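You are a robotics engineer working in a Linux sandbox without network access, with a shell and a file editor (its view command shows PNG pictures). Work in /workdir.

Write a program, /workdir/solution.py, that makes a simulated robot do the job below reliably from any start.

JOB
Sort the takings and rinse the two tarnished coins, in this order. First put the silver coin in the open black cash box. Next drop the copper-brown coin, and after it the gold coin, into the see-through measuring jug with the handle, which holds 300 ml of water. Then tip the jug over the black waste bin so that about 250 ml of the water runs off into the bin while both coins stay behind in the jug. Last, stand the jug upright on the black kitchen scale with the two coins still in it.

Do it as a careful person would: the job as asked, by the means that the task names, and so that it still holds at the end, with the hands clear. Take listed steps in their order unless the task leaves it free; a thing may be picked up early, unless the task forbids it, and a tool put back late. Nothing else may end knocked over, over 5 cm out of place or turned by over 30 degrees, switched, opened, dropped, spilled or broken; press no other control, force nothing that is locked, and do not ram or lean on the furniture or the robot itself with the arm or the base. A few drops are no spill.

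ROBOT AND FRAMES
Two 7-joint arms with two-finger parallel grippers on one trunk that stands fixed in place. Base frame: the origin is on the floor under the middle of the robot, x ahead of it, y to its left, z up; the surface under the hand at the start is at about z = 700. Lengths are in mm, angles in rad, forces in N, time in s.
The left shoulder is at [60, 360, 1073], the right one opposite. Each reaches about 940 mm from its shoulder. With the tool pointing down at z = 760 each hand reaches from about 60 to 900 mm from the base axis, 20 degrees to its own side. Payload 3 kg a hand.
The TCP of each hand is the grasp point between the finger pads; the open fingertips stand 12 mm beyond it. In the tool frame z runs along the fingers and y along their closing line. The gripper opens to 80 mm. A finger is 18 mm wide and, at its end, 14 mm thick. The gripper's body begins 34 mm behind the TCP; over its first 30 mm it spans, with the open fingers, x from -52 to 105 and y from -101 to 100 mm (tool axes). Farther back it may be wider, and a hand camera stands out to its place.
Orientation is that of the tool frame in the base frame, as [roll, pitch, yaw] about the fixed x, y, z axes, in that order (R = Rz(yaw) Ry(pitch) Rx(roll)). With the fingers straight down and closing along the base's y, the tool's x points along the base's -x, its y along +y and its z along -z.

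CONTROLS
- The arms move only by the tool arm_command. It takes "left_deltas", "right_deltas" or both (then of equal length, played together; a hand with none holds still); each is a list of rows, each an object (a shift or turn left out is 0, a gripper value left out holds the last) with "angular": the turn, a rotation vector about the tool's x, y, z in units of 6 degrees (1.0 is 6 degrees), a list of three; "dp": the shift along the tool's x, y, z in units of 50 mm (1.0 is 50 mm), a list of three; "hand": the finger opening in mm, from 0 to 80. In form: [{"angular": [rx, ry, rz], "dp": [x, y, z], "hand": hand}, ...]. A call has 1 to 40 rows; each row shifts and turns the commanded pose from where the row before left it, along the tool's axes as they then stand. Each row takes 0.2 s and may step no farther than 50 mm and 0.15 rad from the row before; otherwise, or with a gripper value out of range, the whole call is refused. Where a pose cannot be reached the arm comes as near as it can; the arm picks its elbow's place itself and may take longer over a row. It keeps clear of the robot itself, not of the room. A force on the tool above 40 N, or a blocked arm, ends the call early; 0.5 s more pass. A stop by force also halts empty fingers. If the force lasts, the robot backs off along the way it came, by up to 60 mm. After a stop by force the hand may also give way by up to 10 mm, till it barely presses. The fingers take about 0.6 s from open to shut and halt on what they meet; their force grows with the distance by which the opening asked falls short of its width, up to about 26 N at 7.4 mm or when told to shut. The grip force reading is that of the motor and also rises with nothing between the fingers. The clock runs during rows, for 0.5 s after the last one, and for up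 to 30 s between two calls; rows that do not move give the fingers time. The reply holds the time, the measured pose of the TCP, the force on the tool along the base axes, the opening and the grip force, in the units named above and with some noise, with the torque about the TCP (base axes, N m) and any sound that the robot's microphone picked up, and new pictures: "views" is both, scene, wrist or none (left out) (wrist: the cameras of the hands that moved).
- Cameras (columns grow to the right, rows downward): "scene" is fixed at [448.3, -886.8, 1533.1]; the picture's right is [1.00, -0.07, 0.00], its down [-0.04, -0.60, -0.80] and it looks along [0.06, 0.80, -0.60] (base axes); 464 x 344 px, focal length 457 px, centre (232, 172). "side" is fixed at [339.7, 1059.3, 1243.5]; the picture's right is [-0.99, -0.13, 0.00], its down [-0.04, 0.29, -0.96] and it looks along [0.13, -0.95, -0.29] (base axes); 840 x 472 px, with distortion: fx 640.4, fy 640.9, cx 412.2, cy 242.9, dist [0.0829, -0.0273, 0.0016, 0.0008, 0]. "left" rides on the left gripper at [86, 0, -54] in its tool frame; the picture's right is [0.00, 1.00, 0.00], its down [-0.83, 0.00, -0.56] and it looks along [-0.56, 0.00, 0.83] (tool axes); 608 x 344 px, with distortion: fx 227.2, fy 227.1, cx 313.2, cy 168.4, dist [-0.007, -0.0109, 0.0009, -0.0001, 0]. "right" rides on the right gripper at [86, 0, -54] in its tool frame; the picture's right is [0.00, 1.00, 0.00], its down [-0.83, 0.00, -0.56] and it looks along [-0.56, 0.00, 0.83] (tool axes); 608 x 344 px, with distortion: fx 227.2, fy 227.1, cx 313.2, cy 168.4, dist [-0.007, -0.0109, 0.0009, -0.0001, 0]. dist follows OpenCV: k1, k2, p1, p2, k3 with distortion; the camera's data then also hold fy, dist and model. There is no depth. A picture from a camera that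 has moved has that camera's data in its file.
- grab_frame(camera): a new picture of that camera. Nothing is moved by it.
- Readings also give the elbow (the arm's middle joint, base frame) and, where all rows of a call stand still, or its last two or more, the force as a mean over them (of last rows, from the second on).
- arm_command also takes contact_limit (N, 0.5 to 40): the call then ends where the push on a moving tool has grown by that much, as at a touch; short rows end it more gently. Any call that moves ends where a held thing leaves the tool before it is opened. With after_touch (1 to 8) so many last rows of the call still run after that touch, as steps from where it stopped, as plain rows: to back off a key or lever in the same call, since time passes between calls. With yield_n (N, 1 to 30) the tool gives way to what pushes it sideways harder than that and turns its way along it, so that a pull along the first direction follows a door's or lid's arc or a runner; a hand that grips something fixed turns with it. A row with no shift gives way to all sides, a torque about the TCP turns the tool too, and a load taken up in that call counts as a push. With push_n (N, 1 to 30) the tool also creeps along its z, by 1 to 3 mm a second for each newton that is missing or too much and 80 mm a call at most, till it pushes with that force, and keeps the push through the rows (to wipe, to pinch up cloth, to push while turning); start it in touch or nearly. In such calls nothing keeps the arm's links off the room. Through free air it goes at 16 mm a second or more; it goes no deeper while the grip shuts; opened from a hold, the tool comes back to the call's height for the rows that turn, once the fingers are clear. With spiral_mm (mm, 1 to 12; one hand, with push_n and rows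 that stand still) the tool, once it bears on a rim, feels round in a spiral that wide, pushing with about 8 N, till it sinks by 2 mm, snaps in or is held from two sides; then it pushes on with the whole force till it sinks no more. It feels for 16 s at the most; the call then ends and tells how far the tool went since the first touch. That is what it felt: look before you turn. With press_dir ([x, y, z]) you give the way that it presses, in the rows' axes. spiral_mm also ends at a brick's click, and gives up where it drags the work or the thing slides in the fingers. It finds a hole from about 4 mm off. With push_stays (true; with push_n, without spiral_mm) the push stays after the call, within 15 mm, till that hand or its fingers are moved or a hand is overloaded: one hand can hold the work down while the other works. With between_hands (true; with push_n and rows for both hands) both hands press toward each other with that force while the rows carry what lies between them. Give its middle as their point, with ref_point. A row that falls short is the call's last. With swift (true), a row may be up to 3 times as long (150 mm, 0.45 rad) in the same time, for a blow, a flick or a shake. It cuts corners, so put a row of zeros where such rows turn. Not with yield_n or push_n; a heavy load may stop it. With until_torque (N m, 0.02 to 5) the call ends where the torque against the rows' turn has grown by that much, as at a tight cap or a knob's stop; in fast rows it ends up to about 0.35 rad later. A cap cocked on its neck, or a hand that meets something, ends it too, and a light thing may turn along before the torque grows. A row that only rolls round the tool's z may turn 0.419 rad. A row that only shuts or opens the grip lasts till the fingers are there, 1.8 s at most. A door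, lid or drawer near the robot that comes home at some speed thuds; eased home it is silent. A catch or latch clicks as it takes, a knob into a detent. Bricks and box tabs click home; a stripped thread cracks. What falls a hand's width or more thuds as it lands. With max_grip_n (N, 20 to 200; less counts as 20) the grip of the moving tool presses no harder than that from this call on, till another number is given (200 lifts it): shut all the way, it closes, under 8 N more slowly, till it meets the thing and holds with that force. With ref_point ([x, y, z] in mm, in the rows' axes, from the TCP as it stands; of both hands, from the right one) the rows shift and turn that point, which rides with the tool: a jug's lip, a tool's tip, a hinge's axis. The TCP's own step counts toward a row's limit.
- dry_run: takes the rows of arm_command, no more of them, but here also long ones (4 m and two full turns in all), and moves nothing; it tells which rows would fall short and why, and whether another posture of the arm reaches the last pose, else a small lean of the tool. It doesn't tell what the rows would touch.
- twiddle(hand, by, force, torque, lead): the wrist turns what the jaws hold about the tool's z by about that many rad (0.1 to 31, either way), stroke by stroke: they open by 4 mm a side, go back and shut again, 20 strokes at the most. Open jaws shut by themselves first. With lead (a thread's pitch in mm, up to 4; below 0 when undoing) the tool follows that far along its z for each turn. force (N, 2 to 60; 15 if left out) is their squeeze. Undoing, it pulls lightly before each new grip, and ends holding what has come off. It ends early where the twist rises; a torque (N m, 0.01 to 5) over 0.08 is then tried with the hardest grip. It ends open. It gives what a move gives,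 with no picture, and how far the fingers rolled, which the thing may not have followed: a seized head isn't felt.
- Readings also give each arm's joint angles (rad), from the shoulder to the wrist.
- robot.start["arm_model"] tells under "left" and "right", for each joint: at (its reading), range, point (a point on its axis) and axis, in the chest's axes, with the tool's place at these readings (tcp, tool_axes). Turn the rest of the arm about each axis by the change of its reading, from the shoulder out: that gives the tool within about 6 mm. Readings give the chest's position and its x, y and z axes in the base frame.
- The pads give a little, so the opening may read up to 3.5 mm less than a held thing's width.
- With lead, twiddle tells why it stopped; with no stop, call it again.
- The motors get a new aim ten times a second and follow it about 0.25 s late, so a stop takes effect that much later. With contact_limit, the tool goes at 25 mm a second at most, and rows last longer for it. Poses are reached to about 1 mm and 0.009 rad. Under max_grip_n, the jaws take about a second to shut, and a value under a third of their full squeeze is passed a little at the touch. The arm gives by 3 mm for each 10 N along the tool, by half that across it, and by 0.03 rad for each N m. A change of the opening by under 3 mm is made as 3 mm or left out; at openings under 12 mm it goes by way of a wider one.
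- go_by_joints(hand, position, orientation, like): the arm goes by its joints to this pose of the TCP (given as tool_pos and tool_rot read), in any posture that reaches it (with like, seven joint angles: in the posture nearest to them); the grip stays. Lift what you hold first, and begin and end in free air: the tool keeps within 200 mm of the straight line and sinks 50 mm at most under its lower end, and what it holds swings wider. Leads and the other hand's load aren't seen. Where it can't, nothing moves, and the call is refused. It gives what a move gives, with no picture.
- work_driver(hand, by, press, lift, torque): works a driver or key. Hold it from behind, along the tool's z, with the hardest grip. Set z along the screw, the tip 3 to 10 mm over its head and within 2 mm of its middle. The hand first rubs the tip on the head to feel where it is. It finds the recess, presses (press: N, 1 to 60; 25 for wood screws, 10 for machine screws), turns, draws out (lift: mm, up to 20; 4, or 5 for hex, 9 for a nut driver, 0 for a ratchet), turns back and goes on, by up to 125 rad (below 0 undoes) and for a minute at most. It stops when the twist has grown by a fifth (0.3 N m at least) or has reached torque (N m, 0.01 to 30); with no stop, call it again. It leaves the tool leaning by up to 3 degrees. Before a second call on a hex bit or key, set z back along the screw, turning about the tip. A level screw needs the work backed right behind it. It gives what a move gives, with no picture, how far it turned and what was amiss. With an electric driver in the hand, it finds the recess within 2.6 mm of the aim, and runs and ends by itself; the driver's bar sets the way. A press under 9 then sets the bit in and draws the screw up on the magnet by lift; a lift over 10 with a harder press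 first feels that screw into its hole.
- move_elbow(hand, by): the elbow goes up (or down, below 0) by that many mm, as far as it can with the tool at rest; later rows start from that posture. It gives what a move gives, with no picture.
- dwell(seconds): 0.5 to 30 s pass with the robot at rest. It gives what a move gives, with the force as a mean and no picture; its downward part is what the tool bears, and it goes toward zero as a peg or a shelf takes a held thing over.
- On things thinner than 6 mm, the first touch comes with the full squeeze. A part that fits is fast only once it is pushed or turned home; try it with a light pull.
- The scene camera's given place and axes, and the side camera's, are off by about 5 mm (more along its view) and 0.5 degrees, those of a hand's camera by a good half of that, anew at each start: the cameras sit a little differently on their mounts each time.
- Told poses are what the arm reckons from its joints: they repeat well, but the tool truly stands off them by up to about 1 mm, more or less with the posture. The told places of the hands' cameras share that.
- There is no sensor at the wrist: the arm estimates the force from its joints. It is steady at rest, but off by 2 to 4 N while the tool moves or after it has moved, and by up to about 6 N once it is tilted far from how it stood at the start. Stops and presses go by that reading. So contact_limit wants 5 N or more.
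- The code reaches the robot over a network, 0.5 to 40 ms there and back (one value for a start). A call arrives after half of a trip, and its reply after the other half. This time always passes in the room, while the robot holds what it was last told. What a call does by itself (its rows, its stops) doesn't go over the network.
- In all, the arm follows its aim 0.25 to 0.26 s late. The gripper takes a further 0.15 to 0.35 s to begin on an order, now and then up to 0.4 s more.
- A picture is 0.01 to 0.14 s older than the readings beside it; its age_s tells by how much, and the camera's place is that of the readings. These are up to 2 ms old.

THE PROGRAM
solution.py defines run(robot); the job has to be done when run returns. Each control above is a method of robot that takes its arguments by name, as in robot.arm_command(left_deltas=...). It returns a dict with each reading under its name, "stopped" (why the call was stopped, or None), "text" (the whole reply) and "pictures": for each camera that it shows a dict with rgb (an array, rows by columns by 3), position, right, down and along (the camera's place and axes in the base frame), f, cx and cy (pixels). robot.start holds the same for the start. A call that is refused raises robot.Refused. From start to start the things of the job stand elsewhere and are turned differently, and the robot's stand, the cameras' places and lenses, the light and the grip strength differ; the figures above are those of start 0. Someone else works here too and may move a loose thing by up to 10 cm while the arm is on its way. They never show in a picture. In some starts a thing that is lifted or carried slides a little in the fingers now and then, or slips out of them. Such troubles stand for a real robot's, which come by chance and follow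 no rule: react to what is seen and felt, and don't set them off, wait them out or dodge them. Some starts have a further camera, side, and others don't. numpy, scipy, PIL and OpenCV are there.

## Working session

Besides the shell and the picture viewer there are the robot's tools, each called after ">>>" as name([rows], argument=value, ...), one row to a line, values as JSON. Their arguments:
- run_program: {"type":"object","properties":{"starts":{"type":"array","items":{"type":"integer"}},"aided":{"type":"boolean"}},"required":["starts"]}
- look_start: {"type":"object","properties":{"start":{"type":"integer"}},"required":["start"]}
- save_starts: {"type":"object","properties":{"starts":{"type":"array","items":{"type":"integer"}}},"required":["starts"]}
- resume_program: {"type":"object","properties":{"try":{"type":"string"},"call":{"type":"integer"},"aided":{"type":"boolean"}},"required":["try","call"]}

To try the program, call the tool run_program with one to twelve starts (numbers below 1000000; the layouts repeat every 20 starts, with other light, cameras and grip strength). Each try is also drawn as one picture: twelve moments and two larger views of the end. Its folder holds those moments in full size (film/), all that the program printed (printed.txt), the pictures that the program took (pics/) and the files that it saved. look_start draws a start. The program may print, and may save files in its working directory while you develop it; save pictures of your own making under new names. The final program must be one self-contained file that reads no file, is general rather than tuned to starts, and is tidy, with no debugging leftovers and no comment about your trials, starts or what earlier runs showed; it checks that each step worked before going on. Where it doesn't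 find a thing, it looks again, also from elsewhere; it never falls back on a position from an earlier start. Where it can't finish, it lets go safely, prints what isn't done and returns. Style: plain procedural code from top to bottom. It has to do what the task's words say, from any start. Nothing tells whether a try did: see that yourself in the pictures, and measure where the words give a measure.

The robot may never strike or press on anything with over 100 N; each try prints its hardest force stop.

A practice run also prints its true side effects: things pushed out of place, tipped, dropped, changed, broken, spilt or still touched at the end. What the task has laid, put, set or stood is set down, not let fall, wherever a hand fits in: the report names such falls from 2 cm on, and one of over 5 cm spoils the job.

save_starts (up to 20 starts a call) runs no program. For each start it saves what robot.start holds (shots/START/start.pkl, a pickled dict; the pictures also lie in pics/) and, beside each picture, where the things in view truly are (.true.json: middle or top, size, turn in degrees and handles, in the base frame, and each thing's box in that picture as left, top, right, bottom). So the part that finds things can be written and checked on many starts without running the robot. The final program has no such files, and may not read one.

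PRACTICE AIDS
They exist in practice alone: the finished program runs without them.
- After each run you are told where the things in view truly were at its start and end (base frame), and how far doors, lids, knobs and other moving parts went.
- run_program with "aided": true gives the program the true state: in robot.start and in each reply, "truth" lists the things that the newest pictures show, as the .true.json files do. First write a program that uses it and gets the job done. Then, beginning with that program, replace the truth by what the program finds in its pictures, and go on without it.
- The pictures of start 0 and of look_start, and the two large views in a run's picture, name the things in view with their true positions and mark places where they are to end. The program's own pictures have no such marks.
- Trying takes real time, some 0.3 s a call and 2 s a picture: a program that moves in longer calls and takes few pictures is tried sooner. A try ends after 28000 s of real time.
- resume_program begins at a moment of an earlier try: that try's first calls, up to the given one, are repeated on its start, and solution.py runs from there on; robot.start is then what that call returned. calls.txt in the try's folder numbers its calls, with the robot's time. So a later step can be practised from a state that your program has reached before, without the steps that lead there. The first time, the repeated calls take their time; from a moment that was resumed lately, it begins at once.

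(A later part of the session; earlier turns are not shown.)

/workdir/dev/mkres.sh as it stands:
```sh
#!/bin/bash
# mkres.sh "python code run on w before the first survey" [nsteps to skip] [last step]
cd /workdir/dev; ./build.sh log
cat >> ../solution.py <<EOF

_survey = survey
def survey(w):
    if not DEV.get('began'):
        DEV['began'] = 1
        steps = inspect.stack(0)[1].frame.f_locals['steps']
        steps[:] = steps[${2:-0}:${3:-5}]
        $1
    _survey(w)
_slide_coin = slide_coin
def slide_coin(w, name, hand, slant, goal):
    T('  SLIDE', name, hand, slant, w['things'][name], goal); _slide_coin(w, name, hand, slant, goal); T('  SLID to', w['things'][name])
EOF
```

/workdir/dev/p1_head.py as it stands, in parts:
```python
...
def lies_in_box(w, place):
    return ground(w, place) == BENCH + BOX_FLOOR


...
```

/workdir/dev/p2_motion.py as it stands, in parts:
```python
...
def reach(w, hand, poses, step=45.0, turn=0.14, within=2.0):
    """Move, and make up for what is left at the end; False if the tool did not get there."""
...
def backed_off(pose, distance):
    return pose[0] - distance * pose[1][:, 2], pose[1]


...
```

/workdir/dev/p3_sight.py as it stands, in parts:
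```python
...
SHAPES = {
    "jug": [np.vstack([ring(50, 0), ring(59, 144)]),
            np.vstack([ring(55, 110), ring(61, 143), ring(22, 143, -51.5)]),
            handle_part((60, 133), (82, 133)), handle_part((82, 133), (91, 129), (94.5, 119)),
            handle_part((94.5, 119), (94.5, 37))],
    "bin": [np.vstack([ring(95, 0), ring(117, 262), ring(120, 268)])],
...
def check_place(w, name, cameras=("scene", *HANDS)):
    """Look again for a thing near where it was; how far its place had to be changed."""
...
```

```bash
cd /workdir/dev; cat p5_job.py
```

```text
# ---------------------------------------------------------------- the coins

def holds_coin(w, hand, name):
    return -6.0 < opening(w, hand) - COIN_WIDTH[name] < 0.4


def touch_coin(w, hand, name, width, aim, slant):
    """Bring the fingers down at a coin, looking on the way, till they touch; their pose, or None to try afresh."""
    park(w, other_hand(hand))
    set_opening(w, hand, width)
    pose = aim(thing_frame(w, name)[0], *slant)
    if not travel(w, hand, backed_off(pose, 130)):
        return None
    if check_place(w, "jug") > 12 and np.linalg.norm(w["things"]["jug"][:2] - pose[0][:2]) < 260:
        return None
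    for back, leeway in ((130, 12), (28, 6)):
        if not reach(w, hand, [backed_off(pose, back)], step=25) or check_place(w, name, [hand]) > leeway:
            break
        pose = aim(thing_frame(w, name)[0], *slant)
    else:
        reach(w, hand, [raised(pose, 7)], step=8, within=0.7)
        if touch_down(w, hand, raised(pose, -7)) and tool_pose(w, hand)[0][2] < pose[0][2] + (1.5 if width else 3):
            return pose
    move(w, hand, [backed_off(pose, 130)], step=25)
    return None


def slide_coin(w, name, hand, slant, goal):
    """Draw a coin to a free spot with the tip of the shut fingers."""
    if touch_coin(w, hand, name, 0, press_pose, slant):
        p, R = raised(tool_pose(w, hand), -2)
        move(w, hand, [(p, R), (p + goal - thing_frame(w, name)[0], R)], step=4)
        w["things"][name] = at_height(w["things"][name] + tool_pose(w, hand)[0] - p, 0)
        pose = raised(tool_pose(w, hand), 8)
        move(w, hand, [pose, backed_off(pose, 130)], step=15)


def pick_up_coin(w, name, hand, slant):
    """Pinch the coin by its edge and lift it; False if it is to be tried afresh."""
    pose = touch_coin(w, hand, name, COIN_OPENING, pinch_pose, slant)
    if pose is None:
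        return False
    set_opening(w, hand, 0)
    if holds_coin(w, hand, name):
        move(w, hand, [backed_off(pose, 12)], step=4)
    if holds_coin(w, hand, name):
        w["coin"] = hand, name, pose
        move(w, hand, [backed_off(pose, 45)], step=15)
        return True
    set_opening(w, hand, COIN_OPENING)
    move(w, hand, [backed_off(pose, 130)], step=25)
    return False


def fall_risk(w, vessel):
    """A cost for ways on which a coin that slipped would fall far, off the bench or into the wrong vessel."""
    traps = [(w["things"][trap][:2], radius) for trap, radius in (("jug", 105), ("bin", 150)) if trap != vessel]

    def risk(points):
        by_edge = [max(0, 60 - inside_bench(w, p)) for p in points]
        over = [np.mean(np.linalg.norm(points[:, :2] - middle, axis=1) < radius) for middle, radius in traps]
        return np.mean(by_edge) / 150 + 1.5 * sum(over) + np.mean(points[:, 2] - BENCH) / 800
    return risk


def before_box(w, path):
    """How many poses of a path come before the cash box's tray."""
    origin, axes = thing_frame(w, "box")
    near = [solid_distance("box", (at_height(p, BENCH + 20) - origin) @ axes) < 25 for p, _ in path]
    return max(near.index(True), 1)


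def deliver_coin(w, hand, name, vessel):
    """Lay the held coin in the cash box or drop it into the jug; False if it left the fingers before."""
    for _ in range(TRIES):
        if not holds_coin(w, hand, name):
            return False
        way = plan_release(w, hand, name, vessel)[1]
        hover = raised(release_pose(w, vessel, *way), HOVER[vessel])
        path = route(w, hand, hover, hand_balls(25), (name, "tray"), BENCH + 80, fall_risk(w, vessel))
        if path is None:
            raise Failed(f"there is no clear way to the {vessel}")
        halt = before_box(w, path) if vessel == "box" else len(path)
        arrived = reach(w, hand, path[:halt], step=30, within=5)
        if not arrived or check_place(w, vessel) > 14:
            continue
        pose = release_pose(w, vessel, *way)
        arrived = holds_coin(w, hand, name) and move(w, hand, [*path[halt:], raised(pose, 28)], step=25)
        arrived = arrived and move(w, hand, [pose], step=5, contact_limit=10)
        if not holds_coin(w, hand, name) and pose_error(w, hand, pose) > 8:
            return False
        arrived = arrived or not holds_coin(w, hand, name)
        if arrived:
            set_opening(w, hand, COIN_WIDTH[name] + 11)
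            call(w, "dwell", seconds=0.5)
        move(w, hand, [(at_height(tool_pose(w, hand)[0], pose[0][2] + 110), tool_pose(w, hand)[1])], step=20)
        if arrived:
            return True
    raise Failed(f"the {name} coin could not be brought to the {vessel}")


def move_coin(w, name, vessel):
    """Take a coin to its vessel; one that slips is taken again from where it lands."""
    misses = 0
    for _ in range(4 * TRIES):
        value, hand, slant = plan_pinch(w, name, vessel)
        value -= 0.3 * misses
        slide = plan_slide(w, name, vessel, value + 0.15) if value < -1.15 else None
        if slide:
            slide_coin(w, name, *slide)
            misses = 0
        elif value < -1.8 and np.linalg.norm((w["things"]["jug"] - w["things"][name])[:2]) < 130:
            shift_jug(w, name)
            misses = 0
        elif value < -9:
            break
        elif pick_up_coin(w, name, hand, slant):
            released = deliver_coin(w, hand, name, vessel)
            w["coin"], misses = None, 0
            if coin_arrived(w, hand, name, vessel, released):
                return tick_off(w, name)
        else:
            misses += 1
    if vessel != "box" or not lies_in_box(w, w["things"][name]):
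        raise Failed(f"the {name} coin could not be picked up")
    print(f"The {name} coin fell into the cash box and could not be laid down anew.")
    tick_off(w, name)


def tick_off(w, name):
    w["coins"].remove(name)
    del w["things"][name]


# ---------------------------------------------------------------- the jug

def jug_frame(w):
    """The base and axes of the jug in the hand."""
    hand, (p, R) = w["held"]
    tcp, axes = tool_pose(w, hand)
    return tcp - axes @ R.T @ p, axes @ R.T


def jug_has_slid(w):
    return np.linalg.norm(w["held"][1][0] - JUG_GRIP) > 7.5


def take_jug(w, hand, grip):
    """Grip the jug where it stands and lift it; False if it is to be tried afresh."""
    park(w, other_hand(hand))
    set_opening(w, hand, JUG_OPENING)
    pose = holding(grip, *thing_frame(w, "jug"))
    if not travel(w, hand, backed_off(pose, 130)):
        return False
    for back, leeway in ((130, 15), (62, 8)):
        if not reach(w, hand, [backed_off(pose, back)], step=25) or check_place(w, "jug", [hand]) > leeway:
            return False
        pose = holding(grip, *thing_frame(w, "jug"))
    reach(w, hand, [backed_off(pose, 58)], step=10, within=1.0)
    if move(w, hand, [pose], step=5, contact_limit=8) and pose_error(w, hand, pose) < 5:
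        set_opening(w, hand, 0)
        if abs(opening(w, hand) - JUG_GRIP_WIDTH) < 6:
            w["held"] = hand, grip
            if move(w, hand, [raised(pose, 12)], step=3):
                move(w, hand, [raised(pose, 45)], step=10)
            return check_grip(w)
        set_opening(w, hand, JUG_OPENING)
    move(w, hand, [backed_off(pose, 130)], step=15)
    return False


def carry_jug(w, base, yaw):
    """Bring the held jug upright to a place in the air, high over the bench if the way is long."""
    hand, grip = w["held"]
    lowest = BENCH + JUG_GRIP[2] + 100 if np.linalg.norm((jug_frame(w)[0] - base)[:2]) > 30 else 0.0
    path = route(w, hand, holding(grip, base, about("z", yaw)), hand_balls(50, grip), ("jug",), lowest)
    if path is None:
        raise Failed("there is no clear way for the jug")
    arrived = reach(w, hand, path, step=25, turn=0.09, within=4)
    if not check_grip(w):
        raise Failed("the jug slipped out of the fingers")
    return arrived


def stand_jug(w, base, yaw):
    """Lower the jug from above this place till it stands, let go and draw the fingers out."""
    hand, grip = w["held"]
    pose = holding(grip, base, about("z", yaw))
    reach(w, hand, [raised(pose, 18)], step=12, turn=0.05)
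    stands = touch_down(w, hand, raised(pose, -12)) and tool_pose(w, hand)[0][2] < pose[0][2] + 15
    if not stands and opening(w, hand) > 2:
        move(w, hand, [raised(pose, 45)], step=12)
        check_grip(w)
        return False
    if stands:
        width = opening(w, hand)
        set_opening(w, hand, width + 6)
        set_opening(w, hand, min(width + 28, JUG_OPENING) if width > 30 else 22)
    w["held"], w["things"]["jug"] = None, at_height(base, yaw)
    pose = tool_pose(w, hand)
    move(w, hand, [backed_off(pose, 62), raised(backed_off(pose, 70), 60)], step=12)
    return True


def restand_jug(w, wanted):
    """Stand the held jug back on the bench: as it hangs, or turned to suit another grip wanted next."""
    base, yaw = plan_restand(w, w["held"], wanted)[1]
    for _ in range(TRIES):
        if (carry_jug(w, base + 45 * UP, yaw) and stand_jug(w, base, yaw)) or not w["held"]:
            return
    raise Failed("the jug could not be stood back on the bench")


def get_jug(w, to_pour):
    """End with the jug in a grip that suits what is left to do, by way of another grip if need be."""
    for _ in range(2 * TRIES):
        plans = plan_grips(w, to_pour)
        if w["held"]:
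            restand_jug(w, plans[0][1:])
        stand = [(thing_frame(w, "jug")[0], w["things"]["jug"][2])]
        taking = np.array([standing_merits(w, hand, grip, stand)[0] for _, hand, grip in plans])
        totals = taking + [value for value, _, _ in plans]
        if totals.max() < plans[0][0] + taking.max() - 2 * REGRIP_COST:
            take_jug(w, *plans[np.argmax(taking)][1:])
        elif take_jug(w, *plans[np.argmax(totals)][1:]):
            return
    raise Failed("the jug could not be picked up")


def shift_jug(w, name):
    """Stand the jug away from a coin that lies at its foot."""
    get_jug(w, to_pour=True)
    w["things"]["jug"] = plan_shift(w, name)
    restand_jug(w, w["held"])


def jug_tilt(w):
    return np.arcsin(jug_frame(w)[1][2, 0])


def tip_jug(w, way, tilt, turn):
    """Turn the jug about its lip to this tilt."""
    hand, grip = w["held"]
    tilts = np.linspace(jug_tilt(w), tilt, 12)[1:]
    return reach(w, hand, [holding(grip, *pour_frame(w, hand, way, t)) for t in tilts], step=20, turn=turn, within=1.0)


def bring_over_bin(w):
    """End with the jug well seated in the fingers and tipped over the bin, short of pouring; the way it is tipped."""
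    for spare in reversed(range(TRIES + 1)):
        if not w["held"] or spare > 2 and jug_has_slid(w):
            get_jug(w, to_pour=True)
        if spare > 2 and jug_has_slid(w):
            continue
        hand = w["held"][0]
        way, cameras = plan_pour(w, *w["held"])[1], ("scene", other_hand(hand))
        if not carry_jug(w, pour_frame(w, hand, way, 0.0)[0], way[0]) or spare > 2 and jug_has_slid(w):
            continue
        if check_place(w, "bin", cameras) == 0:
            if tip_jug(w, way, np.radians(46), 0.06) and check_place(w, "bin", cameras) == 0:
                return way
            if check_grip(w):
                tip_jug(w, way, 0.0, 0.07)
    raise Failed("the jug could not be brought over the bin")


def pour_off(w):
    way = bring_over_bin(w)
    final = np.radians(np.interp(WATER_ML - POUR_ML, KEPT_ML, KEPT_TILT))
    for tilt in (np.radians(62), np.radians(72), final, final):
        if not check_grip(w):
            raise Failed("the jug slipped out of the fingers")
        if jug_tilt(w) < tilt - 0.012:
            tip_jug(w, way, tilt, 0.015)
    call(w, "dwell", seconds=4)
    poured = WATER_ML - np.interp(-np.degrees(jug_tilt(w)), -np.array(KEPT_TILT), KEPT_ML)
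    tip_jug(w, way, np.radians(50), 0.05)
    tip_jug(w, way, 0.0, 0.08)
    if poured < POUR_ML - 25:
        raise Failed(f"only about {poured:.0f} ml ran off")


def weigh_jug(w):
    for _ in range(TRIES):
        if not w["held"] or plan_weighing(w, *w["held"])[0] < -2 * REGRIP_COST:
            get_jug(w, to_pour=False)
        hand = w["held"][0]
        base, yaw = plan_weighing(w, *w["held"])[1]
        pan = w["things"]["scale"].copy()
        if not carry_jug(w, base + 60 * UP, yaw):
            continue
        if check_place(w, "scale") < 15 and stand_jug(w, base + at_height(w["things"]["scale"] - pan, 0), yaw):
            check_place(w, "jug", [hand])
            if np.linalg.norm(w["things"]["jug"][:2] - w["things"]["scale"][:2]) < 30:
                return
    raise Failed("the jug could not be stood on the middle of the scale")


# ---------------------------------------------------------------- the job

def let_go_safely(w):
    """Set what is held down where it was taken."""
    if w["held"]:
        restand_jug(w, w["held"])
    if w["coin"] and holds_coin(w, *w["coin"][:2]):
        hand, name, pose = w["coin"]
        if not (travel(w, hand, backed_off(pose, 130)) and reach(w, hand, [backed_off(pose, 12)], step=20)):
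            raise Failed(f"the {name} coin could not be laid back")
        touch_down(w, hand, raised(pose, -7))
        set_opening(w, hand, COIN_OPENING)
        move(w, hand, [backed_off(pose, 130)], step=25)
    w["coin"] = None


def run(robot):
    w = {"robot": robot, "now": dict(robot.start), "arm": {hand: read_arm(robot.start, hand) for hand in HANDS},
         "pad_errors": {hand: [] for hand in HANDS}, "scene_error": (np.zeros(3), np.eye(3)),
         "bench": np.zeros((0, 2)), "things": {}, "coins": list(COIN_WIDTH), "held": None, "coin": None}
    steps = [("the silver coin into the cash box", move_coin, ("silver", "box")),
             ("the copper coin into the jug", move_coin, ("copper", "jug")),
             ("the gold coin into the jug", move_coin, ("gold", "jug")),
             ("pouring the water off", pour_off, ()),
             ("the jug onto the scale", weigh_jug, ())]
    for _ in range(TRIES):
        try:
            let_go_safely(w)
            survey(w)
            while steps:
                _, step, arguments = steps[0]
                step(w, *arguments)
                print("Done:", steps.pop(0)[0])
            break
        except (Failed, robot.Refused) as reason:
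            print(f"Held up: {reason}.")
    if steps:
        print("Not done:", "; ".join(name for name, _, _ in steps))
    try:
        let_go_safely(w)
        for hand in sorted(HANDS, key=lambda hand: -pose_error(w, hand, w["arm"][hand]["rest"])):
            park(w, hand)
    except (Failed, robot.Refused) as reason:
        print(f"The hands are not clear: {reason}.")
```

```bash
cd /workdir/dev; cat p3_sight.py
```

```text
# ---------------------------------------------------------------- pictures

def ring(radius, z, x=0.0, y=0.0, count=36):
    return np.array([(x + radius * np.cos(a), y + radius * np.sin(a), z) for a in turns(count)])


def block(low, high):
    return np.array(list(product(*np.linspace(low, high, 5).T)))


def handle_part(*path):
    """A piece of the jug's handle through points (x, z)."""
    return np.vstack([ring(1, 0, count=12) @ about("y", lean).T * [5, 10.5, 5] + [x, 0, z]
                      for x, z in path for lean in (0, np.pi / 2)])


# The things as convex parts, each a cloud of points in the thing's own frame.
SHAPES = {
    "jug": [np.vstack([ring(50, 0), ring(59, 144)]),
            np.vstack([ring(55, 110), ring(61, 143), ring(22, 143, -51.5)]),
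            handle_part((60, 133), (82, 133)), handle_part((82, 133), (91, 129), (94.5, 119)),
            handle_part((94.5, 119), (94.5, 37))],
    "bin": [np.vstack([ring(95, 0), ring(117, 262), ring(120, 268)])],
    "box": [np.vstack([block((-120, -79, 0), (120, 79, 6)), block((-123, -82, 8), (123, 82, 53))]),
            open_lid()[0] + block((-123, -83, -12), (123, 88, 12)) @ open_lid()[1].T],
    "scale": [np.vstack([ring(14, z, x, y - PAN_OFFSET, 12) for x in (-67, 67) for y in (-93, 93) for z in (4, 17)])],
}
# Their outlines: the measure that falls there, and the parts that make the silhouette.
FEATURES = {name: [("darkness", parts)] for name, parts in SHAPES.items()}
FEATURES["jug"] = [("blueness", SHAPES["jug"]), ("lightness", [SHAPES["jug"][1][36:]])]


def pad_parts(width):
    return [block((-9, side * (width / 2 + 0.5), -5), (9, side * (width / 2 + 9), 10)) for side in (-1, 1)]


def finger_parts(width):
    return [np.vstack([block((-10, side * (width / 2 + inner), z), (10, side * (width / 2 + outer), z))
                       for z, inner, outer in levels])
            for side in (-1, 1) for levels in (((12, 0, 14), (-4, 0, 15)), ((-2, 6, 16), (-40, 6, 32)))]


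def project(view, X):
    """Pixels and depths of points."""
    seen = (X - view["position"]) @ view["axes"]
    return seen[..., :2] / np.maximum(seen[..., 2:], 1.0) * view["focal"] + view["centre"], seen[..., 2]


def doubt(view, depth):
    """By how many pixels the camera's told place and axes may mislead."""
    angle, shift = (0.006, 1.0) if view["camera"] in HANDS else (0.01, 6.0)
    return view["focal"][0] * (angle + shift / depth)


def ramp(values, zero, one):
    return np.clip((values - zero) / (one - zero), 0, 1)


def sample(image, pixels):
    if not pixels.size:
        return np.zeros(pixels.shape[:-1], image.dtype)
    return cv2.remap(image, np.float32(pixels), None, cv2.INTER_LINEAR)


def rims(view, parts, frame):
    """For each part, the points that span its silhouette."""
    for part in parts:
        X = frame[0] + part @ frame[1].T
        X = X[project(view, X)[1] > 15]
        if len(X) > 3:
            yield X[cv2.convexHull(np.float32(project(view, X)[0]), returnPoints=False)[:, 0]]


def silhouette(view, parts, frame, margin=0):
    mask = np.zeros(view["rgb"].shape[:2], np.uint8)
    for X in rims(view, parts, frame):
        corners = np.int32(np.round(project(view, X)[0]))
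        cv2.fillPoly(mask, [corners], 1)
        if margin:
            cv2.polylines(mask, [corners], True, 1, 2 * margin)
    return mask


def make_view(w, camera, picture):
    """An undistorted picture with its camera, its colour measures, and a mask of what the robot leaves free."""
    view = {"camera": camera, "position": np.array(picture["position"], float),
            "axes": np.array([picture["right"], picture["down"], picture["along"]], float).T,
            "focal": np.array([picture["f"], picture.get("fy", picture["f"])]),
            "centre": np.array([picture["cx"], picture["cy"]]) - 0.5}
    lens = np.vstack([np.c_[np.diag(view["focal"]), view["centre"]], UP])
    rgba = cv2.cvtColor(np.ascontiguousarray(picture["rgb"]), cv2.COLOR_RGB2RGBA)
    rgba = cv2.undistort(rgba, lens, np.array(picture.get("dist", np.zeros(5)), float))
    view["rgb"] = np.float32(rgba[..., :3])
    view["free"] = cv2.erode(np.uint8(rgba[..., 3] == 255), np.ones((5, 5)), borderValue=0)

    red, green, blue = np.log(cv2.GaussianBlur(view["rgb"], None, 0.7) + 12).transpose(2, 0, 1)
    view["blueness"], view["lightness"], view["darkness"] = blue - red, 1.5 * blue, 0.6 * blue - 1.6 * red
    view["wood"] = np.float32((red - blue > 0.75) & (red - green > 0.3) & (green - blue > 0.2))
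    dimness = np.median(np.append(red[view["wood"] > 0], 5.0)) - red
    view["black"] = np.float32(ramp(blue - red, -0.85, -0.55) * ramp(dimness, -0.3, 0.7))
    view["clear"] = np.float32(ramp(blue - red, -0.6, -0.05) * ramp(dimness, 0.95, 0.6) * ramp(dimness, -0.7, -0.1))

    if camera in HANDS:
        view["position"] += hand_camera_error(w, view)
        view["free"] &= 1 - silhouette(view, finger_parts(opening(w, camera)), tool_pose(w, camera), 6)
    else:
        shift, turn = w["scene_error"]
        view["position"], view["axes"] = view["position"] + shift, turn @ view["axes"]
    for hand in set(HANDS) - {camera}:
        middles, radii = arm_balls(w["arm"][hand], joints(w, hand)[None], hand_balls(60))
        for pixel, depth, radius in zip(*project(view, middles[0]), np.maximum(radii, 20)):
            if depth > radius:
                cv2.circle(view["free"], np.int32(pixel), int(view["focal"][0] * radius / depth), 0, -1)
    return view


def hand_camera_error(w, view):
    """How far a hand's camera is off its told place, by where it has seen the empty finger pads so far."""
    hand = view["camera"]
    tcp, axes = tool_pose(w, hand)
    if not w["held"] and not w["coin"] and opening(w, hand) > 20:
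        pads = [("darkness", pad_parts(opening(w, hand)))]
        (origin, _), share, _ = fit_shape([view], pads, (tcp, axes), [4, 4, 4, 0, 0, 0], (6, 4, 3, 2, 1, 0, 0))
        if share > 0.55:
            w["pad_errors"][hand].append((tcp - origin) @ axes)
    return axes @ np.median(w["pad_errors"][hand] or [np.zeros(3)], 0)


def outline(view, parts, frame, spacing):
    """Evenly spaced points of a shape's silhouette, with their pixels and outward normals."""
    points, normals = [np.zeros((0, 3))], [np.zeros((0, 2))]
    for X in rims(view, parts, frame):
        X = np.vstack([X, X[0]])
        pixels, depths = project(view, X)
        sides = np.diff(pixels, axis=0)
        lengths = np.linalg.norm(sides, axis=1) + 1e-9
        knots = np.r_[0, np.cumsum(lengths)]
        at = np.arange(spacing / 2, knots[-1], spacing)
        weighted = np.stack([np.interp(at, knots, c / depths) for c in (*X.T, 1)], 1)
        points.append(weighted[:, :3] / weighted[:, 3:])
        normals.append((sides[:, ::-1] * [1, -1] / lengths[:, None])[np.searchsorted(knots, at) - 1])
    points, normals = np.vstack(points), np.vstack(normals)
    pixels = project(view, points)[0]
    keep = sample(view["free"] & (1 - silhouette(view, parts, frame)), (pixels + 2 * normals)[None])[0] > 0
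    return points[keep], pixels[keep], normals[keep]


def find_edges(view, measure, parts, frame, reach):
    """Near the silhouette, the edges where the measure falls outward: their strengths, offsets, doubts (px)
    and points, and how each offset changes with a shift of its point."""
    points, pixels, normals = outline(view, parts, frame, 4.0)
    depths = project(view, points)[1]
    doubts = doubt(view, depths)
    steps = np.outer(2 * doubts + view["focal"][0] * reach / depths, np.linspace(-1, 1, 41))
    gaps = np.maximum(steps[:, 21:22], 1.2)
    inner, outer = (sample(view[measure], pixels[:, None] + (steps + side * gaps)[..., None] * normals[:, None])
                    for side in (-1, 1))
    fall = np.maximum(inner - outer, 0)
    peaks = fall * (fall >= ndimage.maximum_filter1d(fall, 5))
    strengths = peaks ** 2 / (peaks ** 2 + 0.15 ** 2) * np.exp(-2 * np.linspace(-1, 1, 41) ** 2)
    strengths *= sample(view["free"], pixels[:, None] + (steps + gaps)[..., None] * normals[:, None])
    best = np.arange(len(points)), strengths.argmax(1)
    slopes = np.c_[normals * view["focal"], -np.sum(normals * (pixels - view["centre"]), 1)] / depths[:, None]
    return strengths[best], steps[best], doubts, points, slopes @ view["axes"].T


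def fit_shape(views, features, frame, spreads, reaches, pivot=(0, 0, 0)):
    """Shift and turn a shape, by about `spreads` along and round its own axes, onto the edges in the views.

    Gives its frame, the share of its outline that lies on an edge, and that outline's length (px).
    """
    total, share, length = np.zeros(6), 0.0, 0
    for reach in reaches:
        found = [find_edges(view, measure, parts, frame, reach) for view in views for measure, parts in features]
        strengths, offsets, doubts, points, slopes = map(np.concatenate, zip(*found))
        middle = frame[0] + frame[1] @ pivot
        J = np.c_[slopes @ frame[1], np.cross(points - middle, slopes) @ frame[1]] * spreads
        weighted = J.T * strengths / (10 * doubts ** 2)
        step = np.linalg.solve(weighted @ J + np.eye(6), weighted @ offsets - total)
        total += step
        axes = frame[1] @ Rotation.from_rotvec((step * spreads)[3:]).as_matrix()
        frame = middle + frame[1] @ (step * spreads)[:3] - axes @ pivot, axes
        share, length = strengths.sum() / (len(points) + 10), 4 * len(points)
    return frame, share, length


def level_grid(middle, half, step, z):
    xs, ys = (c + np.arange(-round(half / step), round(half / step) + 1) * step for c in middle[:2])
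    return np.stack([*np.meshgrid(xs, ys, indexing="ij"), np.full((len(xs), len(ys)), z)], -1)


def find_discs(view, middle, half, z):
    """Round marks of a coin's size on a level: their places, widths, roundness, colours and ground colours."""
    blur = np.linalg.norm(view["position"] - at_height(middle, z)) / view["focal"][0]
    step = np.clip(0.7 * blur, 0.5, 1.5)
    grid = level_grid(middle, half, step, z)
    pixels = project(view, grid)[0]
    image = cv2.GaussianBlur(np.log(sample(view["rgb"], pixels) + 12), None, 1.0)
    seen = cv2.erode(sample(view["free"], pixels), np.ones((7, 7)))
    along_x, along_y = np.gradient(image, axis=(0, 1))
    slope = along_x + 1j * along_y
    grain = seen * np.sum(slope ** 2, 2) / (np.sum(np.abs(slope) ** 2, 2) + 0.03 ** 2)
    radial = level_grid((0, 0), 22, step, 0) @ [1, 1j, 0]
    widths, roundness = np.arange(18.0, 30.0), []
    for width in widths:
        band = np.exp(-((np.abs(radial) - width / 2) / step) ** 2)
        kernel = band * np.exp(2j * np.angle(radial)) / band.sum()
        roundness.append(sum(cv2.filter2D(np.float32(part(grain)), -1, part(kernel)) for part in (np.real, np.imag)))
    roundness = np.array(roundness)
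    best = roundness.max(0)
    discs = []
    for i, j in np.argwhere((best > 0.55) & (best == ndimage.maximum_filter(best, int(16 / step)))):
        around = sample(image, (np.array([j, i]) + ring(1, 0)[:, :2] * np.array([3, 5, 7, 18, 21])[:, None, None] / step))
        depth = np.linalg.norm(view["position"] - grid[i, j])
        weights = np.maximum(roundness[:, i, j] - 0.8 * best[i, j], 0)
        discs.append({"place": at_height(grid[i, j], 0), "width": weights @ widths / weights.sum(), "roundness": best[i, j],
                      "colour": np.median(around[:3], (0, 1)), "warmth": np.percentile(around[3:] @ [1, 0, -1], 65),
                      "blur": depth / view["focal"][0], "doubt": doubt(view, depth) * depth / view["focal"][0]})
    return discs


# ---------------------------------------------------------------- finding things

# For each thing: its colour and the heights at which it is sought.
LOOKS = {"bin": ("black", (15, 130, 250)), "jug": ("clear", (10, 70, 130)),
         "scale": ("black", (9,)), "box": ("black", (8, 45, 120, 190))}


def uncovered(w, view, name):
    """The view without what the jug in the hand and the known things in front hide of a thing."""
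    def distance(other):
        return np.linalg.norm(thing_frame(w, other)[0] + UP * SHAPES[other][0][:, 2].mean() - view["position"])

    free = view["free"].copy()
    for other in SHAPES.keys() & w["things"].keys() - {name}:
        if other == "jug" and w["held"]:
            free &= 1 - silhouette(view, SHAPES["jug"], jug_frame(w), 6)
        elif name not in w["things"] or distance(other) < distance(name):
            free &= 1 - silhouette(view, SHAPES[other], thing_frame(w, other), 3)
    return dict(view, free=free)


def likely_places(views, name, middle, half):
    """Where the views agree best on a body of the thing's colour and cross sections."""
    colour, levels = LOOKS[name]
    step, margin = (4, 34) if name == "jug" else (8, 28)
    yaws, scores = turns(1 if name == "bin" else 24), 0
    for z in levels:
        grid = level_grid(middle, half + step * margin, step, BENCH + z)
        total, count = 0.2 * np.log(0.3), 0.2
        for view in views:
            pixels = project(view, grid)[0]
            seen = sample(view["free"], pixels)
            total, count = total + seen * np.log(sample(view[colour], pixels) + 0.05), count + seen
        filled = np.float32(np.exp(total / count))
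        outside = solid_distance(name, level_grid((0, 0), step * margin, step, z) @ about("z", yaws[:, None])[:, None])
        bands = -outside * np.exp(-(outside / (4 * step)) ** 2)
        scores += np.array([cv2.filter2D(filled, -1, np.maximum(band, 0) / band[band > 0].sum()
                                         - np.minimum(band, 0) / band[band < 0].sum()) for band in bands])
    grid, scores = grid[margin:-margin, margin:-margin], scores[:, margin:-margin, margin:-margin]
    peaks = scores == ndimage.maximum_filter(scores, (24 if name == "jug" else 7, 11, 11), mode=("wrap", "nearest", "nearest"))
    return [at_height(grid[i, j], yaws[k]) for k, i, j in np.argwhere(peaks)[np.argsort(-scores[peaks])[:8 if name == "box" else 3]]]


def fit_place(w, views, name, place):
    """The place near this one that suits the views best: (evidence for it, share of its outline found, place)."""
    frame = place_frame(place, ground(w, place) if name == "jug" else BENCH)
    spreads = [30, 30, 0, 0, 0, 0 if name == "bin" else 0.3]
    (origin, axes), share, length = fit_shape(views, FEATURES[name], frame, spreads, (30, 20, 12, 5, 0, 0))
    return (share - 0.3) * length, share, at_height(origin, bearing(axes[:, 0]))


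def moved_by(old, new):
    return np.linalg.norm(new[:2] - old[:2]) + 40 * abs(wrap(new[2] - old[2]))


def display_light(views, place):
    """How bright the views show the spot where a scale at this place has its display."""
    origin, axes = place_frame(place, BENCH + SCALE_HEIGHT)
    spot = origin + block((-25, -110, 0), (25, -96, 0))[None] @ axes.T
    lights = [sample(view["rgb"][..., 1], project(view, spot)[0])[sample(view["free"], project(view, spot)[0]) > 0]
              for view in views]
    return np.median(np.concatenate([*lights, [0]]))


def turned_jug(w, views, place):
    """This place with the yaw at which the views show the jug's spout and handle best."""
    def support(yaw):
        frame = place_frame(at_height(place, yaw), ground(w, place))
        return sum(find_edges(view, "blueness", SHAPES["jug"], frame, 5)[0].sum() for view in views)

    return at_height(place, max(turns(30), key=support))


def find_thing(w, views, name, middle, half):
    """The place of the jug, box, bin or scale within `half` of a point; None if it is not seen there."""
    views = [uncovered(w, view, name) for view in views]
    guesses, known = likely_places(views, name, middle, half), w["things"].get(name)
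    if known is not None:
        guesses += [known, at_height(guesses[0], known[2])]
    fits = [fit_place(w, views, name, place) for place in guesses]
    if name == "jug":
        fits.append(fit_place(w, views, name, turned_jug(w, views, max(fits, key=lambda fit: fit[0])[2])))
    if known is not None:
        fits = [(evidence * (0.8 + 0.2 * np.cos(place[2] - known[2])) / (1 + moved_by(known, place) / 800), share, place)
                for evidence, share, place in fits]
    _, share, place = max(fits, key=lambda fit: fit[0])
    w["last"] = _, share
    if share < 0.45:
        return None
    if name == "scale":
        ways = place, place + [0, 0, np.pi] - 2 * PAN_OFFSET * heading(place[2] + np.pi / 2)
        if known is not None:
            return max(ways, key=lambda way: np.cos(way[2] - known[2]))
        return max(ways, key=lambda way: display_light(views, way))
    return place


def find_bench(w, views):
    """The outline of the bench's wooden top, as far as it has been seen."""
    grid, views = level_grid(SEARCH_MIDDLE, SEARCH_HALF + 200, 8, BENCH), [uncovered(w, view, "bench") for view in views]
    wood, seen = (sum(sample(view["free"] * view[key], project(view, grid)[0]) for view in views)
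                  for key in ("wood", "free"))
    top = grid[ndimage.binary_opening(wood > 0.7 * seen + 0.5, iterations=2), :2]
    return cv2.convexHull(np.float32(np.vstack([w["bench"], top])))[:, 0]


def inside_bench(w, point):
    return cv2.pointPolygonTest(w["bench"], (float(point[0]), float(point[1])), True)


def coin_likeness(disc, name):
    """How well a round mark suits a coin by its size and colour; glare pales the colour or wipes it out."""
    tints = np.outer(np.linspace(0.55, 1.1, 6), COIN_TINT[name])
    tint = np.exp(-np.sum((np.diff(disc["colour"]) - tints) ** 2, 1).min() / 0.035)
    size = np.exp(-((disc["width"] - COIN_WIDTH[name] - 0.7 * disc["blur"]) / 3.5) ** 2)
    return ramp(disc["roundness"], 0.55, 0.85) * size * (0.5 if disc["colour"][0] > 5.5 else tint)


def find_coins(w, views, middle, half, boxed=False):
    """The places of the coins still to be moved that lie within `half` of a point: on the bench, or in the cash box."""
    names, views = w["coins"], [uncovered(w, view, "box" if boxed else "bench") for view in views]
    found = [find_discs(view, middle, half, BENCH + BOX_FLOOR * boxed + 2) for view in views]
    places, votes = [], []
    for place in (disc["place"] for disc in sorted(sum(found, []), key=lambda disc: disc["doubt"])):
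        if inside_bench(w, place) < -12 or lies_in_box(w, place) != boxed or any(moved_by(place, p) < 20 for p in places):
            continue
        vote = np.zeros(len(names))
        for view, discs in zip(views, found):
            near = [disc for disc in discs if moved_by(place, disc["place"]) < 5 + 1.5 * disc["doubt"]]
            pixel, depth = project(view, at_height(place, BENCH)[None, None])
            weight = np.clip(2.5 * view["focal"][0] / max(depth[0, 0], 1), 0.5, 2.0)
            if near:
                on_wood = max(0.4 if half < SEARCH_HALF else 0.15, ramp(near[0]["warmth"], 0.45, 0.75))
                vote += weight * (1 if boxed else on_wood) * np.array([coin_likeness(near[0], name) for name in names])
            else:
                vote -= 0.25 * weight * sample(view["free"], pixel)[0, 0]
        places.append(place)
        votes.append(vote / [1 + (moved_by(w["things"].get(name, place), place) / 350) ** 2 for name in names])
    votes = np.reshape(votes, (len(places), len(names)))
    w["last"] = list(zip(places, votes))
    return {names[n]: places[p] for p, n in zip(*linear_sum_assignment(-np.maximum(votes, 0))) if votes[p, n] > 0.45}


def find_silver_in_box(w, views):
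    return {name: place for name, place in find_coins(w, views, w["things"]["box"], 150, True).items() if name == "silver"}


def true_up_scene_camera(w, view):
    """Correct the scene camera's place and axes by the black things, as the hands' cameras found them."""
    frames = {name: thing_frame(w, name) for name in ("bin", "box", "scale")}
    parts = [origin - view["position"] + part @ axes.T for name, (origin, axes) in frames.items() for part in SHAPES[name]]
    (origin, axes), share, _ = fit_shape([view], [("darkness", parts)], (view["position"], np.eye(3)),
                                         [8, 8, 8, 0.01, 0.01, 0.01], (15, 8, 4, 0, 0))
    w["last"] = share
    if share > 0.4:
        shift, turn = w["scene_error"]
        w["scene_error"] = shift + axes.T @ (view["position"] - origin), axes.T @ turn


def coin_in_jug(w, view, name):
    """Whether the view shows the coin's colour under the water."""
    place = w["things"]["jug"]
    grid = level_grid(place, 44, 1.0, BENCH + 6)
    pixels = project(view, grid)[0]
    floor = (np.linalg.norm(grid[..., :2] - place[:2], axis=-1) < 44) & (sample(view["free"], pixels) > 0)
    if floor.sum() < 1500:
        return False
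    tints = np.diff(np.log(cv2.GaussianBlur(sample(view["rgb"], pixels), None, 1.5) + 12))
    redder, yellower = (np.median(tints[floor], 0) - tints).transpose(2, 0, 1)
    marks = floor & (redder + yellower > 0.2) & ((yellower > redder) == (name == "gold"))
    return 7 < ndimage.distance_transform_edt(marks).max() < 17


# ---------------------------------------------------------------- looking

# Where the hands look over the bench from: (x, y toward the hand's own side, z, yaw toward that side, lean).
SURVEY_ROUNDS = (((420, 170, 1200, 0.1, -0.25), (650, 200, 1180, -0.05, -0.22)),
                 ((470, 330, 1150, -0.5, 0.0), (540, 40, 1110, -0.6, -0.1)),
                 ((380, 0, 1110, 0.5, 0.1), (620, 380, 1150, -1.0, -0.1)))


def take_views(w, cameras):
    return [make_view(w, camera, call(w, "grab_frame", camera=camera)["pictures"][camera]) for camera in cameras]


def find_all(w, views):
    """Find the things and the coins still to be moved; the names of those not found."""
    known, w["things"] = w["things"], {}
    for name in LOOKS:
        place = find_thing(w, views, name, SEARCH_MIDDLE, SEARCH_HALF)
        if place is not None:
            w["things"][name] = place
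    missing = [name for name in LOOKS if name not in w["things"]]
    w["things"] = known | w["things"]
    w["bench"] = find_bench(w, views)
    coins = find_coins(w, views, SEARCH_MIDDLE, SEARCH_HALF)
    if "silver" in w["coins"] and "silver" in known and "silver" not in coins:
        coins |= find_silver_in_box(w, views)
    w["things"].update(coins)
    return missing + [name for name in w["coins"] if name not in coins]


def survey(w):
    """Look over the whole bench, from more places as long as something is missing."""
    for hand in HANDS:
        set_opening(w, hand, 80)
    views = take_views(w, ("scene", *HANDS))
    for poses in SURVEY_ROUNDS:
        for hand, side in zip(HANDS, (1, -1)):
            park(w, other_hand(hand))
            for x, y, z, yaw, lean in poses:
                travel(w, hand, (np.array([x, side * y, z], float), tool_down(side * yaw, lean)))
                views += take_views(w, [hand])
        missing = find_all(w, views)
        if not missing:
            true_up_scene_camera(w, views[0])
            return
    raise Failed("these were not found: " + ", ".join(missing))


def check_place(w, name, cameras=("scene", *HANDS)):
    """Look again for a thing near where it was; how far its place had to be changed."""
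    old, views = w["things"][name], take_views(w, cameras)
    if name in COIN_WIDTH:
        place = find_coins(w, views, old, 125, lies_in_box(w, old)).get(name)
    else:
        place = find_thing(w, views, name, old, 110)
    if place is None:
        in_view = [outline(uncovered(w, view, name), SHAPES[name], thing_frame(w, name), 4.0)[0]
                   for view in views if name in SHAPES]
        if in_view and len(np.vstack(in_view)) < 60:
            return 0.0
        raise Failed(f"the {name} is not where it was")
    if name in ("bin", "box") and moved_by(old, place) < 15:
        return 0.0
    w["things"][name] = place
    return moved_by(old, place)


def check_grip(w):
    """See how the jug sits in the fingers; False if it has left them."""
    hand, (point, turn) = w["held"]
    if opening(w, hand) < 2:
        base, axes = jug_frame(w)
        w["held"], w["things"]["jug"] = None, at_height(base, bearing(axes[:, 0]))
        move(w, hand, [raised(tool_pose(w, hand), 60)], step=15)
        return False
    point = np.array([JUG_GRIP[0] + (opening(w, hand) - JUG_GRIP_WIDTH) / 2, *point[1:]])
    w["held"] = hand, (point, turn)
    (base, axes), share, _ = fit_shape(take_views(w, [hand]), FEATURES["jug"], jug_frame(w),
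                                       [2, 0, 5, 0, 0.03, 0], (12, 8, 5, 3, 1, 0), point)
    if share > 0.25:
        tcp, R = tool_pose(w, hand)
        w["held"] = hand, ((tcp - base) @ axes, axes.T @ R)
    return True


def coin_arrived(w, hand, name, vessel, released):
    """Look where a coin went from the fingers: True if into its vessel as meant, False if it has to be taken again."""
    spot, yaw = at_height(tool_pose(w, hand)[0], BENCH), None
    w["things"][name] = at_height(spot, 0)
    for look in range(TRIES):
        if look or not released:
            set_opening(w, hand, COIN_OPENING)
            yaw = go_and_look(w, hand, spot, yaw)
        views = take_views(w, [hand])
        boxed = find_silver_in_box(w, views) if vessel == "box" else {}
        place = (boxed or find_coins(w, views, spot, 250)).get(name)
        if place is not None:
            w["things"][name] = place
            return released and name in boxed
        if vessel == "jug" and coin_in_jug(w, views[0], name):
            return True
    if not released:
        raise Failed(f"the {name} coin slipped out of the fingers and is not to be seen")
    return True
```

```bash
cd /workdir/dev; cat hook_log.py hook_sight.py sumr.py; ls /workdir/runs /workdir
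```

```text
# ======================= DEV LOGGING
import pickle
DEV = {'truth': {}, 'raw': {}, 'log': [], 'txt': open('trace.txt', 'w'), 'n': 0}
def T(*a):
    print(*a, file=DEV['txt'], flush=True)
def note_truth(reply, w):
    tr = reply.get('truth')
    if not tr: return
    tr = tr['things'] if isinstance(tr, dict) else tr
    for t in tr:
        n = t['name']; yaw = np.radians(t.get('yaw', 0)); k = None
        if n == 'coin':
            k = {21: 'silver', 26: 'copper', 23: 'gold'}[int(round(max(t['size'][:2])))]; v = np.array([*t['centre'][:2], 0.])
        elif n == 'measuring jug':
            k = 'jug'; v = np.array([t['centre'][0] - 14.2 * np.cos(yaw), t['centre'][1] - 14.2 * np.sin(yaw), yaw])
        elif n == 'waste bin': k = 'bin'; v = np.array([*t['centre'][:2], 0.])
        elif n == 'cash box': k = 'box'; v = np.array([*t['centre'][:2], yaw])
        elif n == 'kitchen scale pan': k = 'scale'; v = np.array([*t['top'][:2], yaw])
        if k:
            old = DEV['truth'].get(k)
            if old is not None and np.linalg.norm(old[:2] - v[:2]) > 2.5:
                T('   TRUTH', k, 'moved', np.round(old[:2]), '->', np.round(v[:2]), t.get('centre'), t.get('yaw'), t.get('tilt'))
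            DEV['truth'][k] = v; DEV['raw'][k] = dict(t, when=w['now']['time_s'])
_call = call
def call(w, control, **arguments):
    reply = _call(w, control, **arguments)
    note_truth(reply, w); DEV['n'] += 1
    if control != 'grab_frame':
        import inspect
        who = '<'.join(f.function for f in inspect.stack(0)[1:5])
        h = arguments.get('hand') or next((k[:-7] for k in arguments if k.endswith('_deltas')), None)
        n = w['now']
        if h: T(DEV['n'], n['time_s'], who, h, len(arguments.get(h + '_deltas', [])), n[h + '_tool_pos'], n[h + '_tool_rot'], 'F', n[h + '_ft_force'], 'w', n[h + '_grip_width'], 'q', np.round(n[h + '_joint angles'], 2).tolist(), reply['stopped'] or '', [l for l in reply['text'].split('\n') if 'sound' in l.lower()] or '')
    return reply
def log_look(w, tag, hand, name, pictures, result=None):
    pics = {c: dict(p, rgb=cv2.imencode('.png', p['rgb'])[1]) for c, p in pictures.items()}
    now = {k: v for k, v in w['now'].items() if k not in ('pictures', 'text', 'truth')}
    state = {k: v for k, v in w.items() if k not in ('robot', 'now')}
    with open('looks.pkl', 'ab') as f:
        pickle.dump(dict(tag=tag, hand=hand, name=name, pictures=pics, now=now, state=state, truth=DEV['truth'], raw=DEV['raw'], result=result), f)


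# ======================= DEV SIGHT HOOKS
import inspect
def take_views(w, cameras):
    pics = {c: call(w, 'grab_frame', camera=c)['pictures'][c] for c in cameras}
    fr = inspect.stack(0)[1].frame
    log_look(w, fr.f_code.co_name, fr.f_locals.get('hand') or inspect.stack(0)[2].frame.f_locals.get('hand'), fr.f_locals.get('name'), pics)
    return [make_view(w, c, p) for c, p in pics.items()]
def err(w, n):
    t = DEV['truth'].get(n)
    if t is None or n not in w['things']: return n + '?'
    p = w['things'][n]; e = np.linalg.norm(p[:2] - t[:2]); y = 0 if n in COIN_WIDTH or n == 'bin' else np.degrees(wrap(p[2] - t[2]))
    return '%s e%.1f y%.0f%s' % (n, e, y, ' BAD' if e > 15 or abs(y) > 10 else '')
_find_all, _check_place, _check_grip, _coin_arrived = find_all, check_place, check_grip, coin_arrived
def find_all(w, views):
    r = _find_all(w, views); T('  SURVEY missing', r, [err(w, n) for n in w['things']], {n: np.round(p, 2).tolist() for n, p in w['things'].items()}); return r
def check_place(w, name, *a):
    r = _check_place(w, name, *a); T('  check', name, round(r, 1), err(w, name), '' if name in COIN_WIDTH else np.round(w['last'], 2)); return r
def check_grip(w):
    r = _check_grip(w); t = DEV['raw'].get('jug')
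    if r:
        base, axes = jug_frame(w)
        T('  grip', np.round(w['held'][1][0] - JUG_GRIP, 1), 'centre', np.round(base + axes @ [14.2, 0, 72.5]), 'yaw %.0f tilt %.1f' % (np.degrees(bearing(axes[:, 0])), np.degrees(np.arccos(min(1, axes[2, 2])))), 'true', t and (t['centre'], t['yaw'], t['tilt']))
    else: T('  grip LOST')
    return r
def coin_arrived(w, hand, name, vessel, released):
    n0 = DEV['n']; r = _coin_arrived(w, hand, name, vessel, released); t = DEV['raw'].get(name)
    T('  arrived', name, 'released', released, '->', r, 'calls', DEV['n'] - n0, t and t['centre'], '' if r else err(w, name)); return r
_plan_pinch = plan_pinch
def plan_pinch(w, name, vessel):
    r = _plan_pinch(w, name, vessel); T('  PINCH', name, np.round(w['things'][name]), round(r[0], 2), r[1], np.round(r[2], 2)); return r
import sys,re,glob,os
for d in sorted(glob.glob(f'/workdir/runs/{sys.argv[1]}_*'),key=lambda d:int(d.split('start')[1])):
    L=[l.strip() for l in open(d+'/trace.txt')] if os.path.exists(d+'/trace.txt') else []
    P=[l.strip()[:110] for l in open(d+'/printed.txt')]
    last=[l for l in L if l[:1].isdigit()]
    print('==',d.split('/')[-1],'done',sum(l.startswith('Done') for l in P),'calls/time',last[-1].split()[:2] if last else '', [l for l in P if not l.startswith('Done')][-4:])
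    for l in L:
        if 'left the tool' in l or ('stopped' in l and 'touch_down' not in l) or 'sound' in l.lower() or 'go_by' in l: print('   ',l[:110],'|',l[l.rfind('] ',0,l.find('stopped') if 'stopped' in l else None)+1:][:100])
        elif l.startswith('check') and (float(l.split()[2])>8 or 'BAD' in l): print('   ',l)
        elif l.startswith('arrived') and ('False' in l or 'calls 1 ' not in l): print('   ',l)
        elif l.startswith('SURVEY') and ('BAD' in l or 'missing []' not in l): print('   ',l[:200])
        elif l.startswith('grip LOST'): print('   ',l)
        elif l.startswith('grip'):
            v=[float(x) for x in re.findall(r'-?\d+\.?\d*',l)]
            if sum(a*a for a in v[:3])**.5>6: print('   ',l)
/workdir:
__pycache__
dev
pics
runs
shots
solution.py
start0
v

/workdir/runs:
002_start0
003_start0
004_start0
005_start0
006_start1
006_start14
006_start16
006_start20
006_start6
006_start8
007_start0
008_start0
009_start1
009_start10
009_start13
009_start2
009_start3
009_start4
010_start22
010_start25
010_start26
010_start27
010_start29
010_start31
010_start32
010_start36
011_start40
011_start42
011_start44
011_start50
012_start50
013_start50
```

```bash
cd /workdir/dev; python3 - <<'E'
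s=open('p5_job.py').read()
s=s.replace("""    for back, leeway in ((130, 12), (28, 6)):
        if not reach(w, hand, [backed_off(pose, back)], step=25) or check_place(w, name, [hand]) > leeway:
            break
""","""    for back, leeway in ((130, 12), (28, 6) if width else (80, 6)):
        if not reach(w, hand, [backed_off(pose, back)], step=25) or check_place(w, name, [hand]) > leeway:
            break
""")
open('p5_job.py','w').write(s)
s=open('p3_sight.py').read()
s=s.replace("""        if in_view and len(np.vstack(in_view)) < 60:
            return 0.0
""","""        hidden = len(np.vstack(in_view)) < 60 if name in SHAPES else lies_in_box(w, old)
        if hidden:
            return 0.0
""")
open('p3_sight.py','w').write(s)
E
./mkres.sh "w['things']['silver'] = np.array([682., -327, 0])" 0 1
```

```text
1524 ../solution.py
```

>>> resume_program(try="011_start50", call=34, aided=true)

```text
start 50: the program ran to its end; ended at 140 s after 54 calls; force stops 0; side effects: none; picture: runs/014_start50/film.png
truly, at the start (base frame, mm): coin middle [410.0, -107.0, 701.0], turned 115.0 degrees; cash box middle [730.0, -303.0, 726.0], turned 31.0 degrees; coin middle [411.0, -187.0, 701.0], turned -161.0 degrees; measuring jug middle [520.0, -65.0, 772.0], turned -90.0 degrees; coin middle [405.0, 150.0, 701.0], turned -90.0 degrees; waste bin middle [510.0, 350.0, 835.0], turned -90.0 degrees; kitchen scale pan top [778.0, 80.0, 718.0], turned -90.0 degrees
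truly, at the end (base frame, mm): coin middle [743.0, -331.0, 705.0], turned 42.0 degrees; cash box middle [731.0, -303.0, 727.0], turned 31.0 degrees; coin middle [411.0, -187.0, 701.0], turned -161.0 degrees; measuring jug middle [520.0, -65.0, 772.0], turned -90.0 degrees; coin middle [405.0, 150.0, 701.0], turned -90.0 degrees; waste bin middle [510.0, 350.0, 835.0], turned -90.0 degrees; kitchen scale pan top [778.0, 80.0, 718.0], turned -90.0 degrees
truly, parts that move: cash box lid turns from 0 (shut) to 105 (open) degrees: 105 at the start, 105 to 105 on the way, 105 at the end; cash box key turns from 0 (shut) to 90 (open) degrees: 0 at the start, 0 to 0.7 on the way, 0.5 at the end; kitchen scale tare button slides from 0 (shut) to 2 (open) mm: -0 at the start, -0 to -0 on the way, -0 at the end; glass cleaner trigger turns from 0 (shut) to 20 (open) degrees: -0 at the start, -0 to -0 on the way, -0 at the end
Done: the silver coin into the cash box
```

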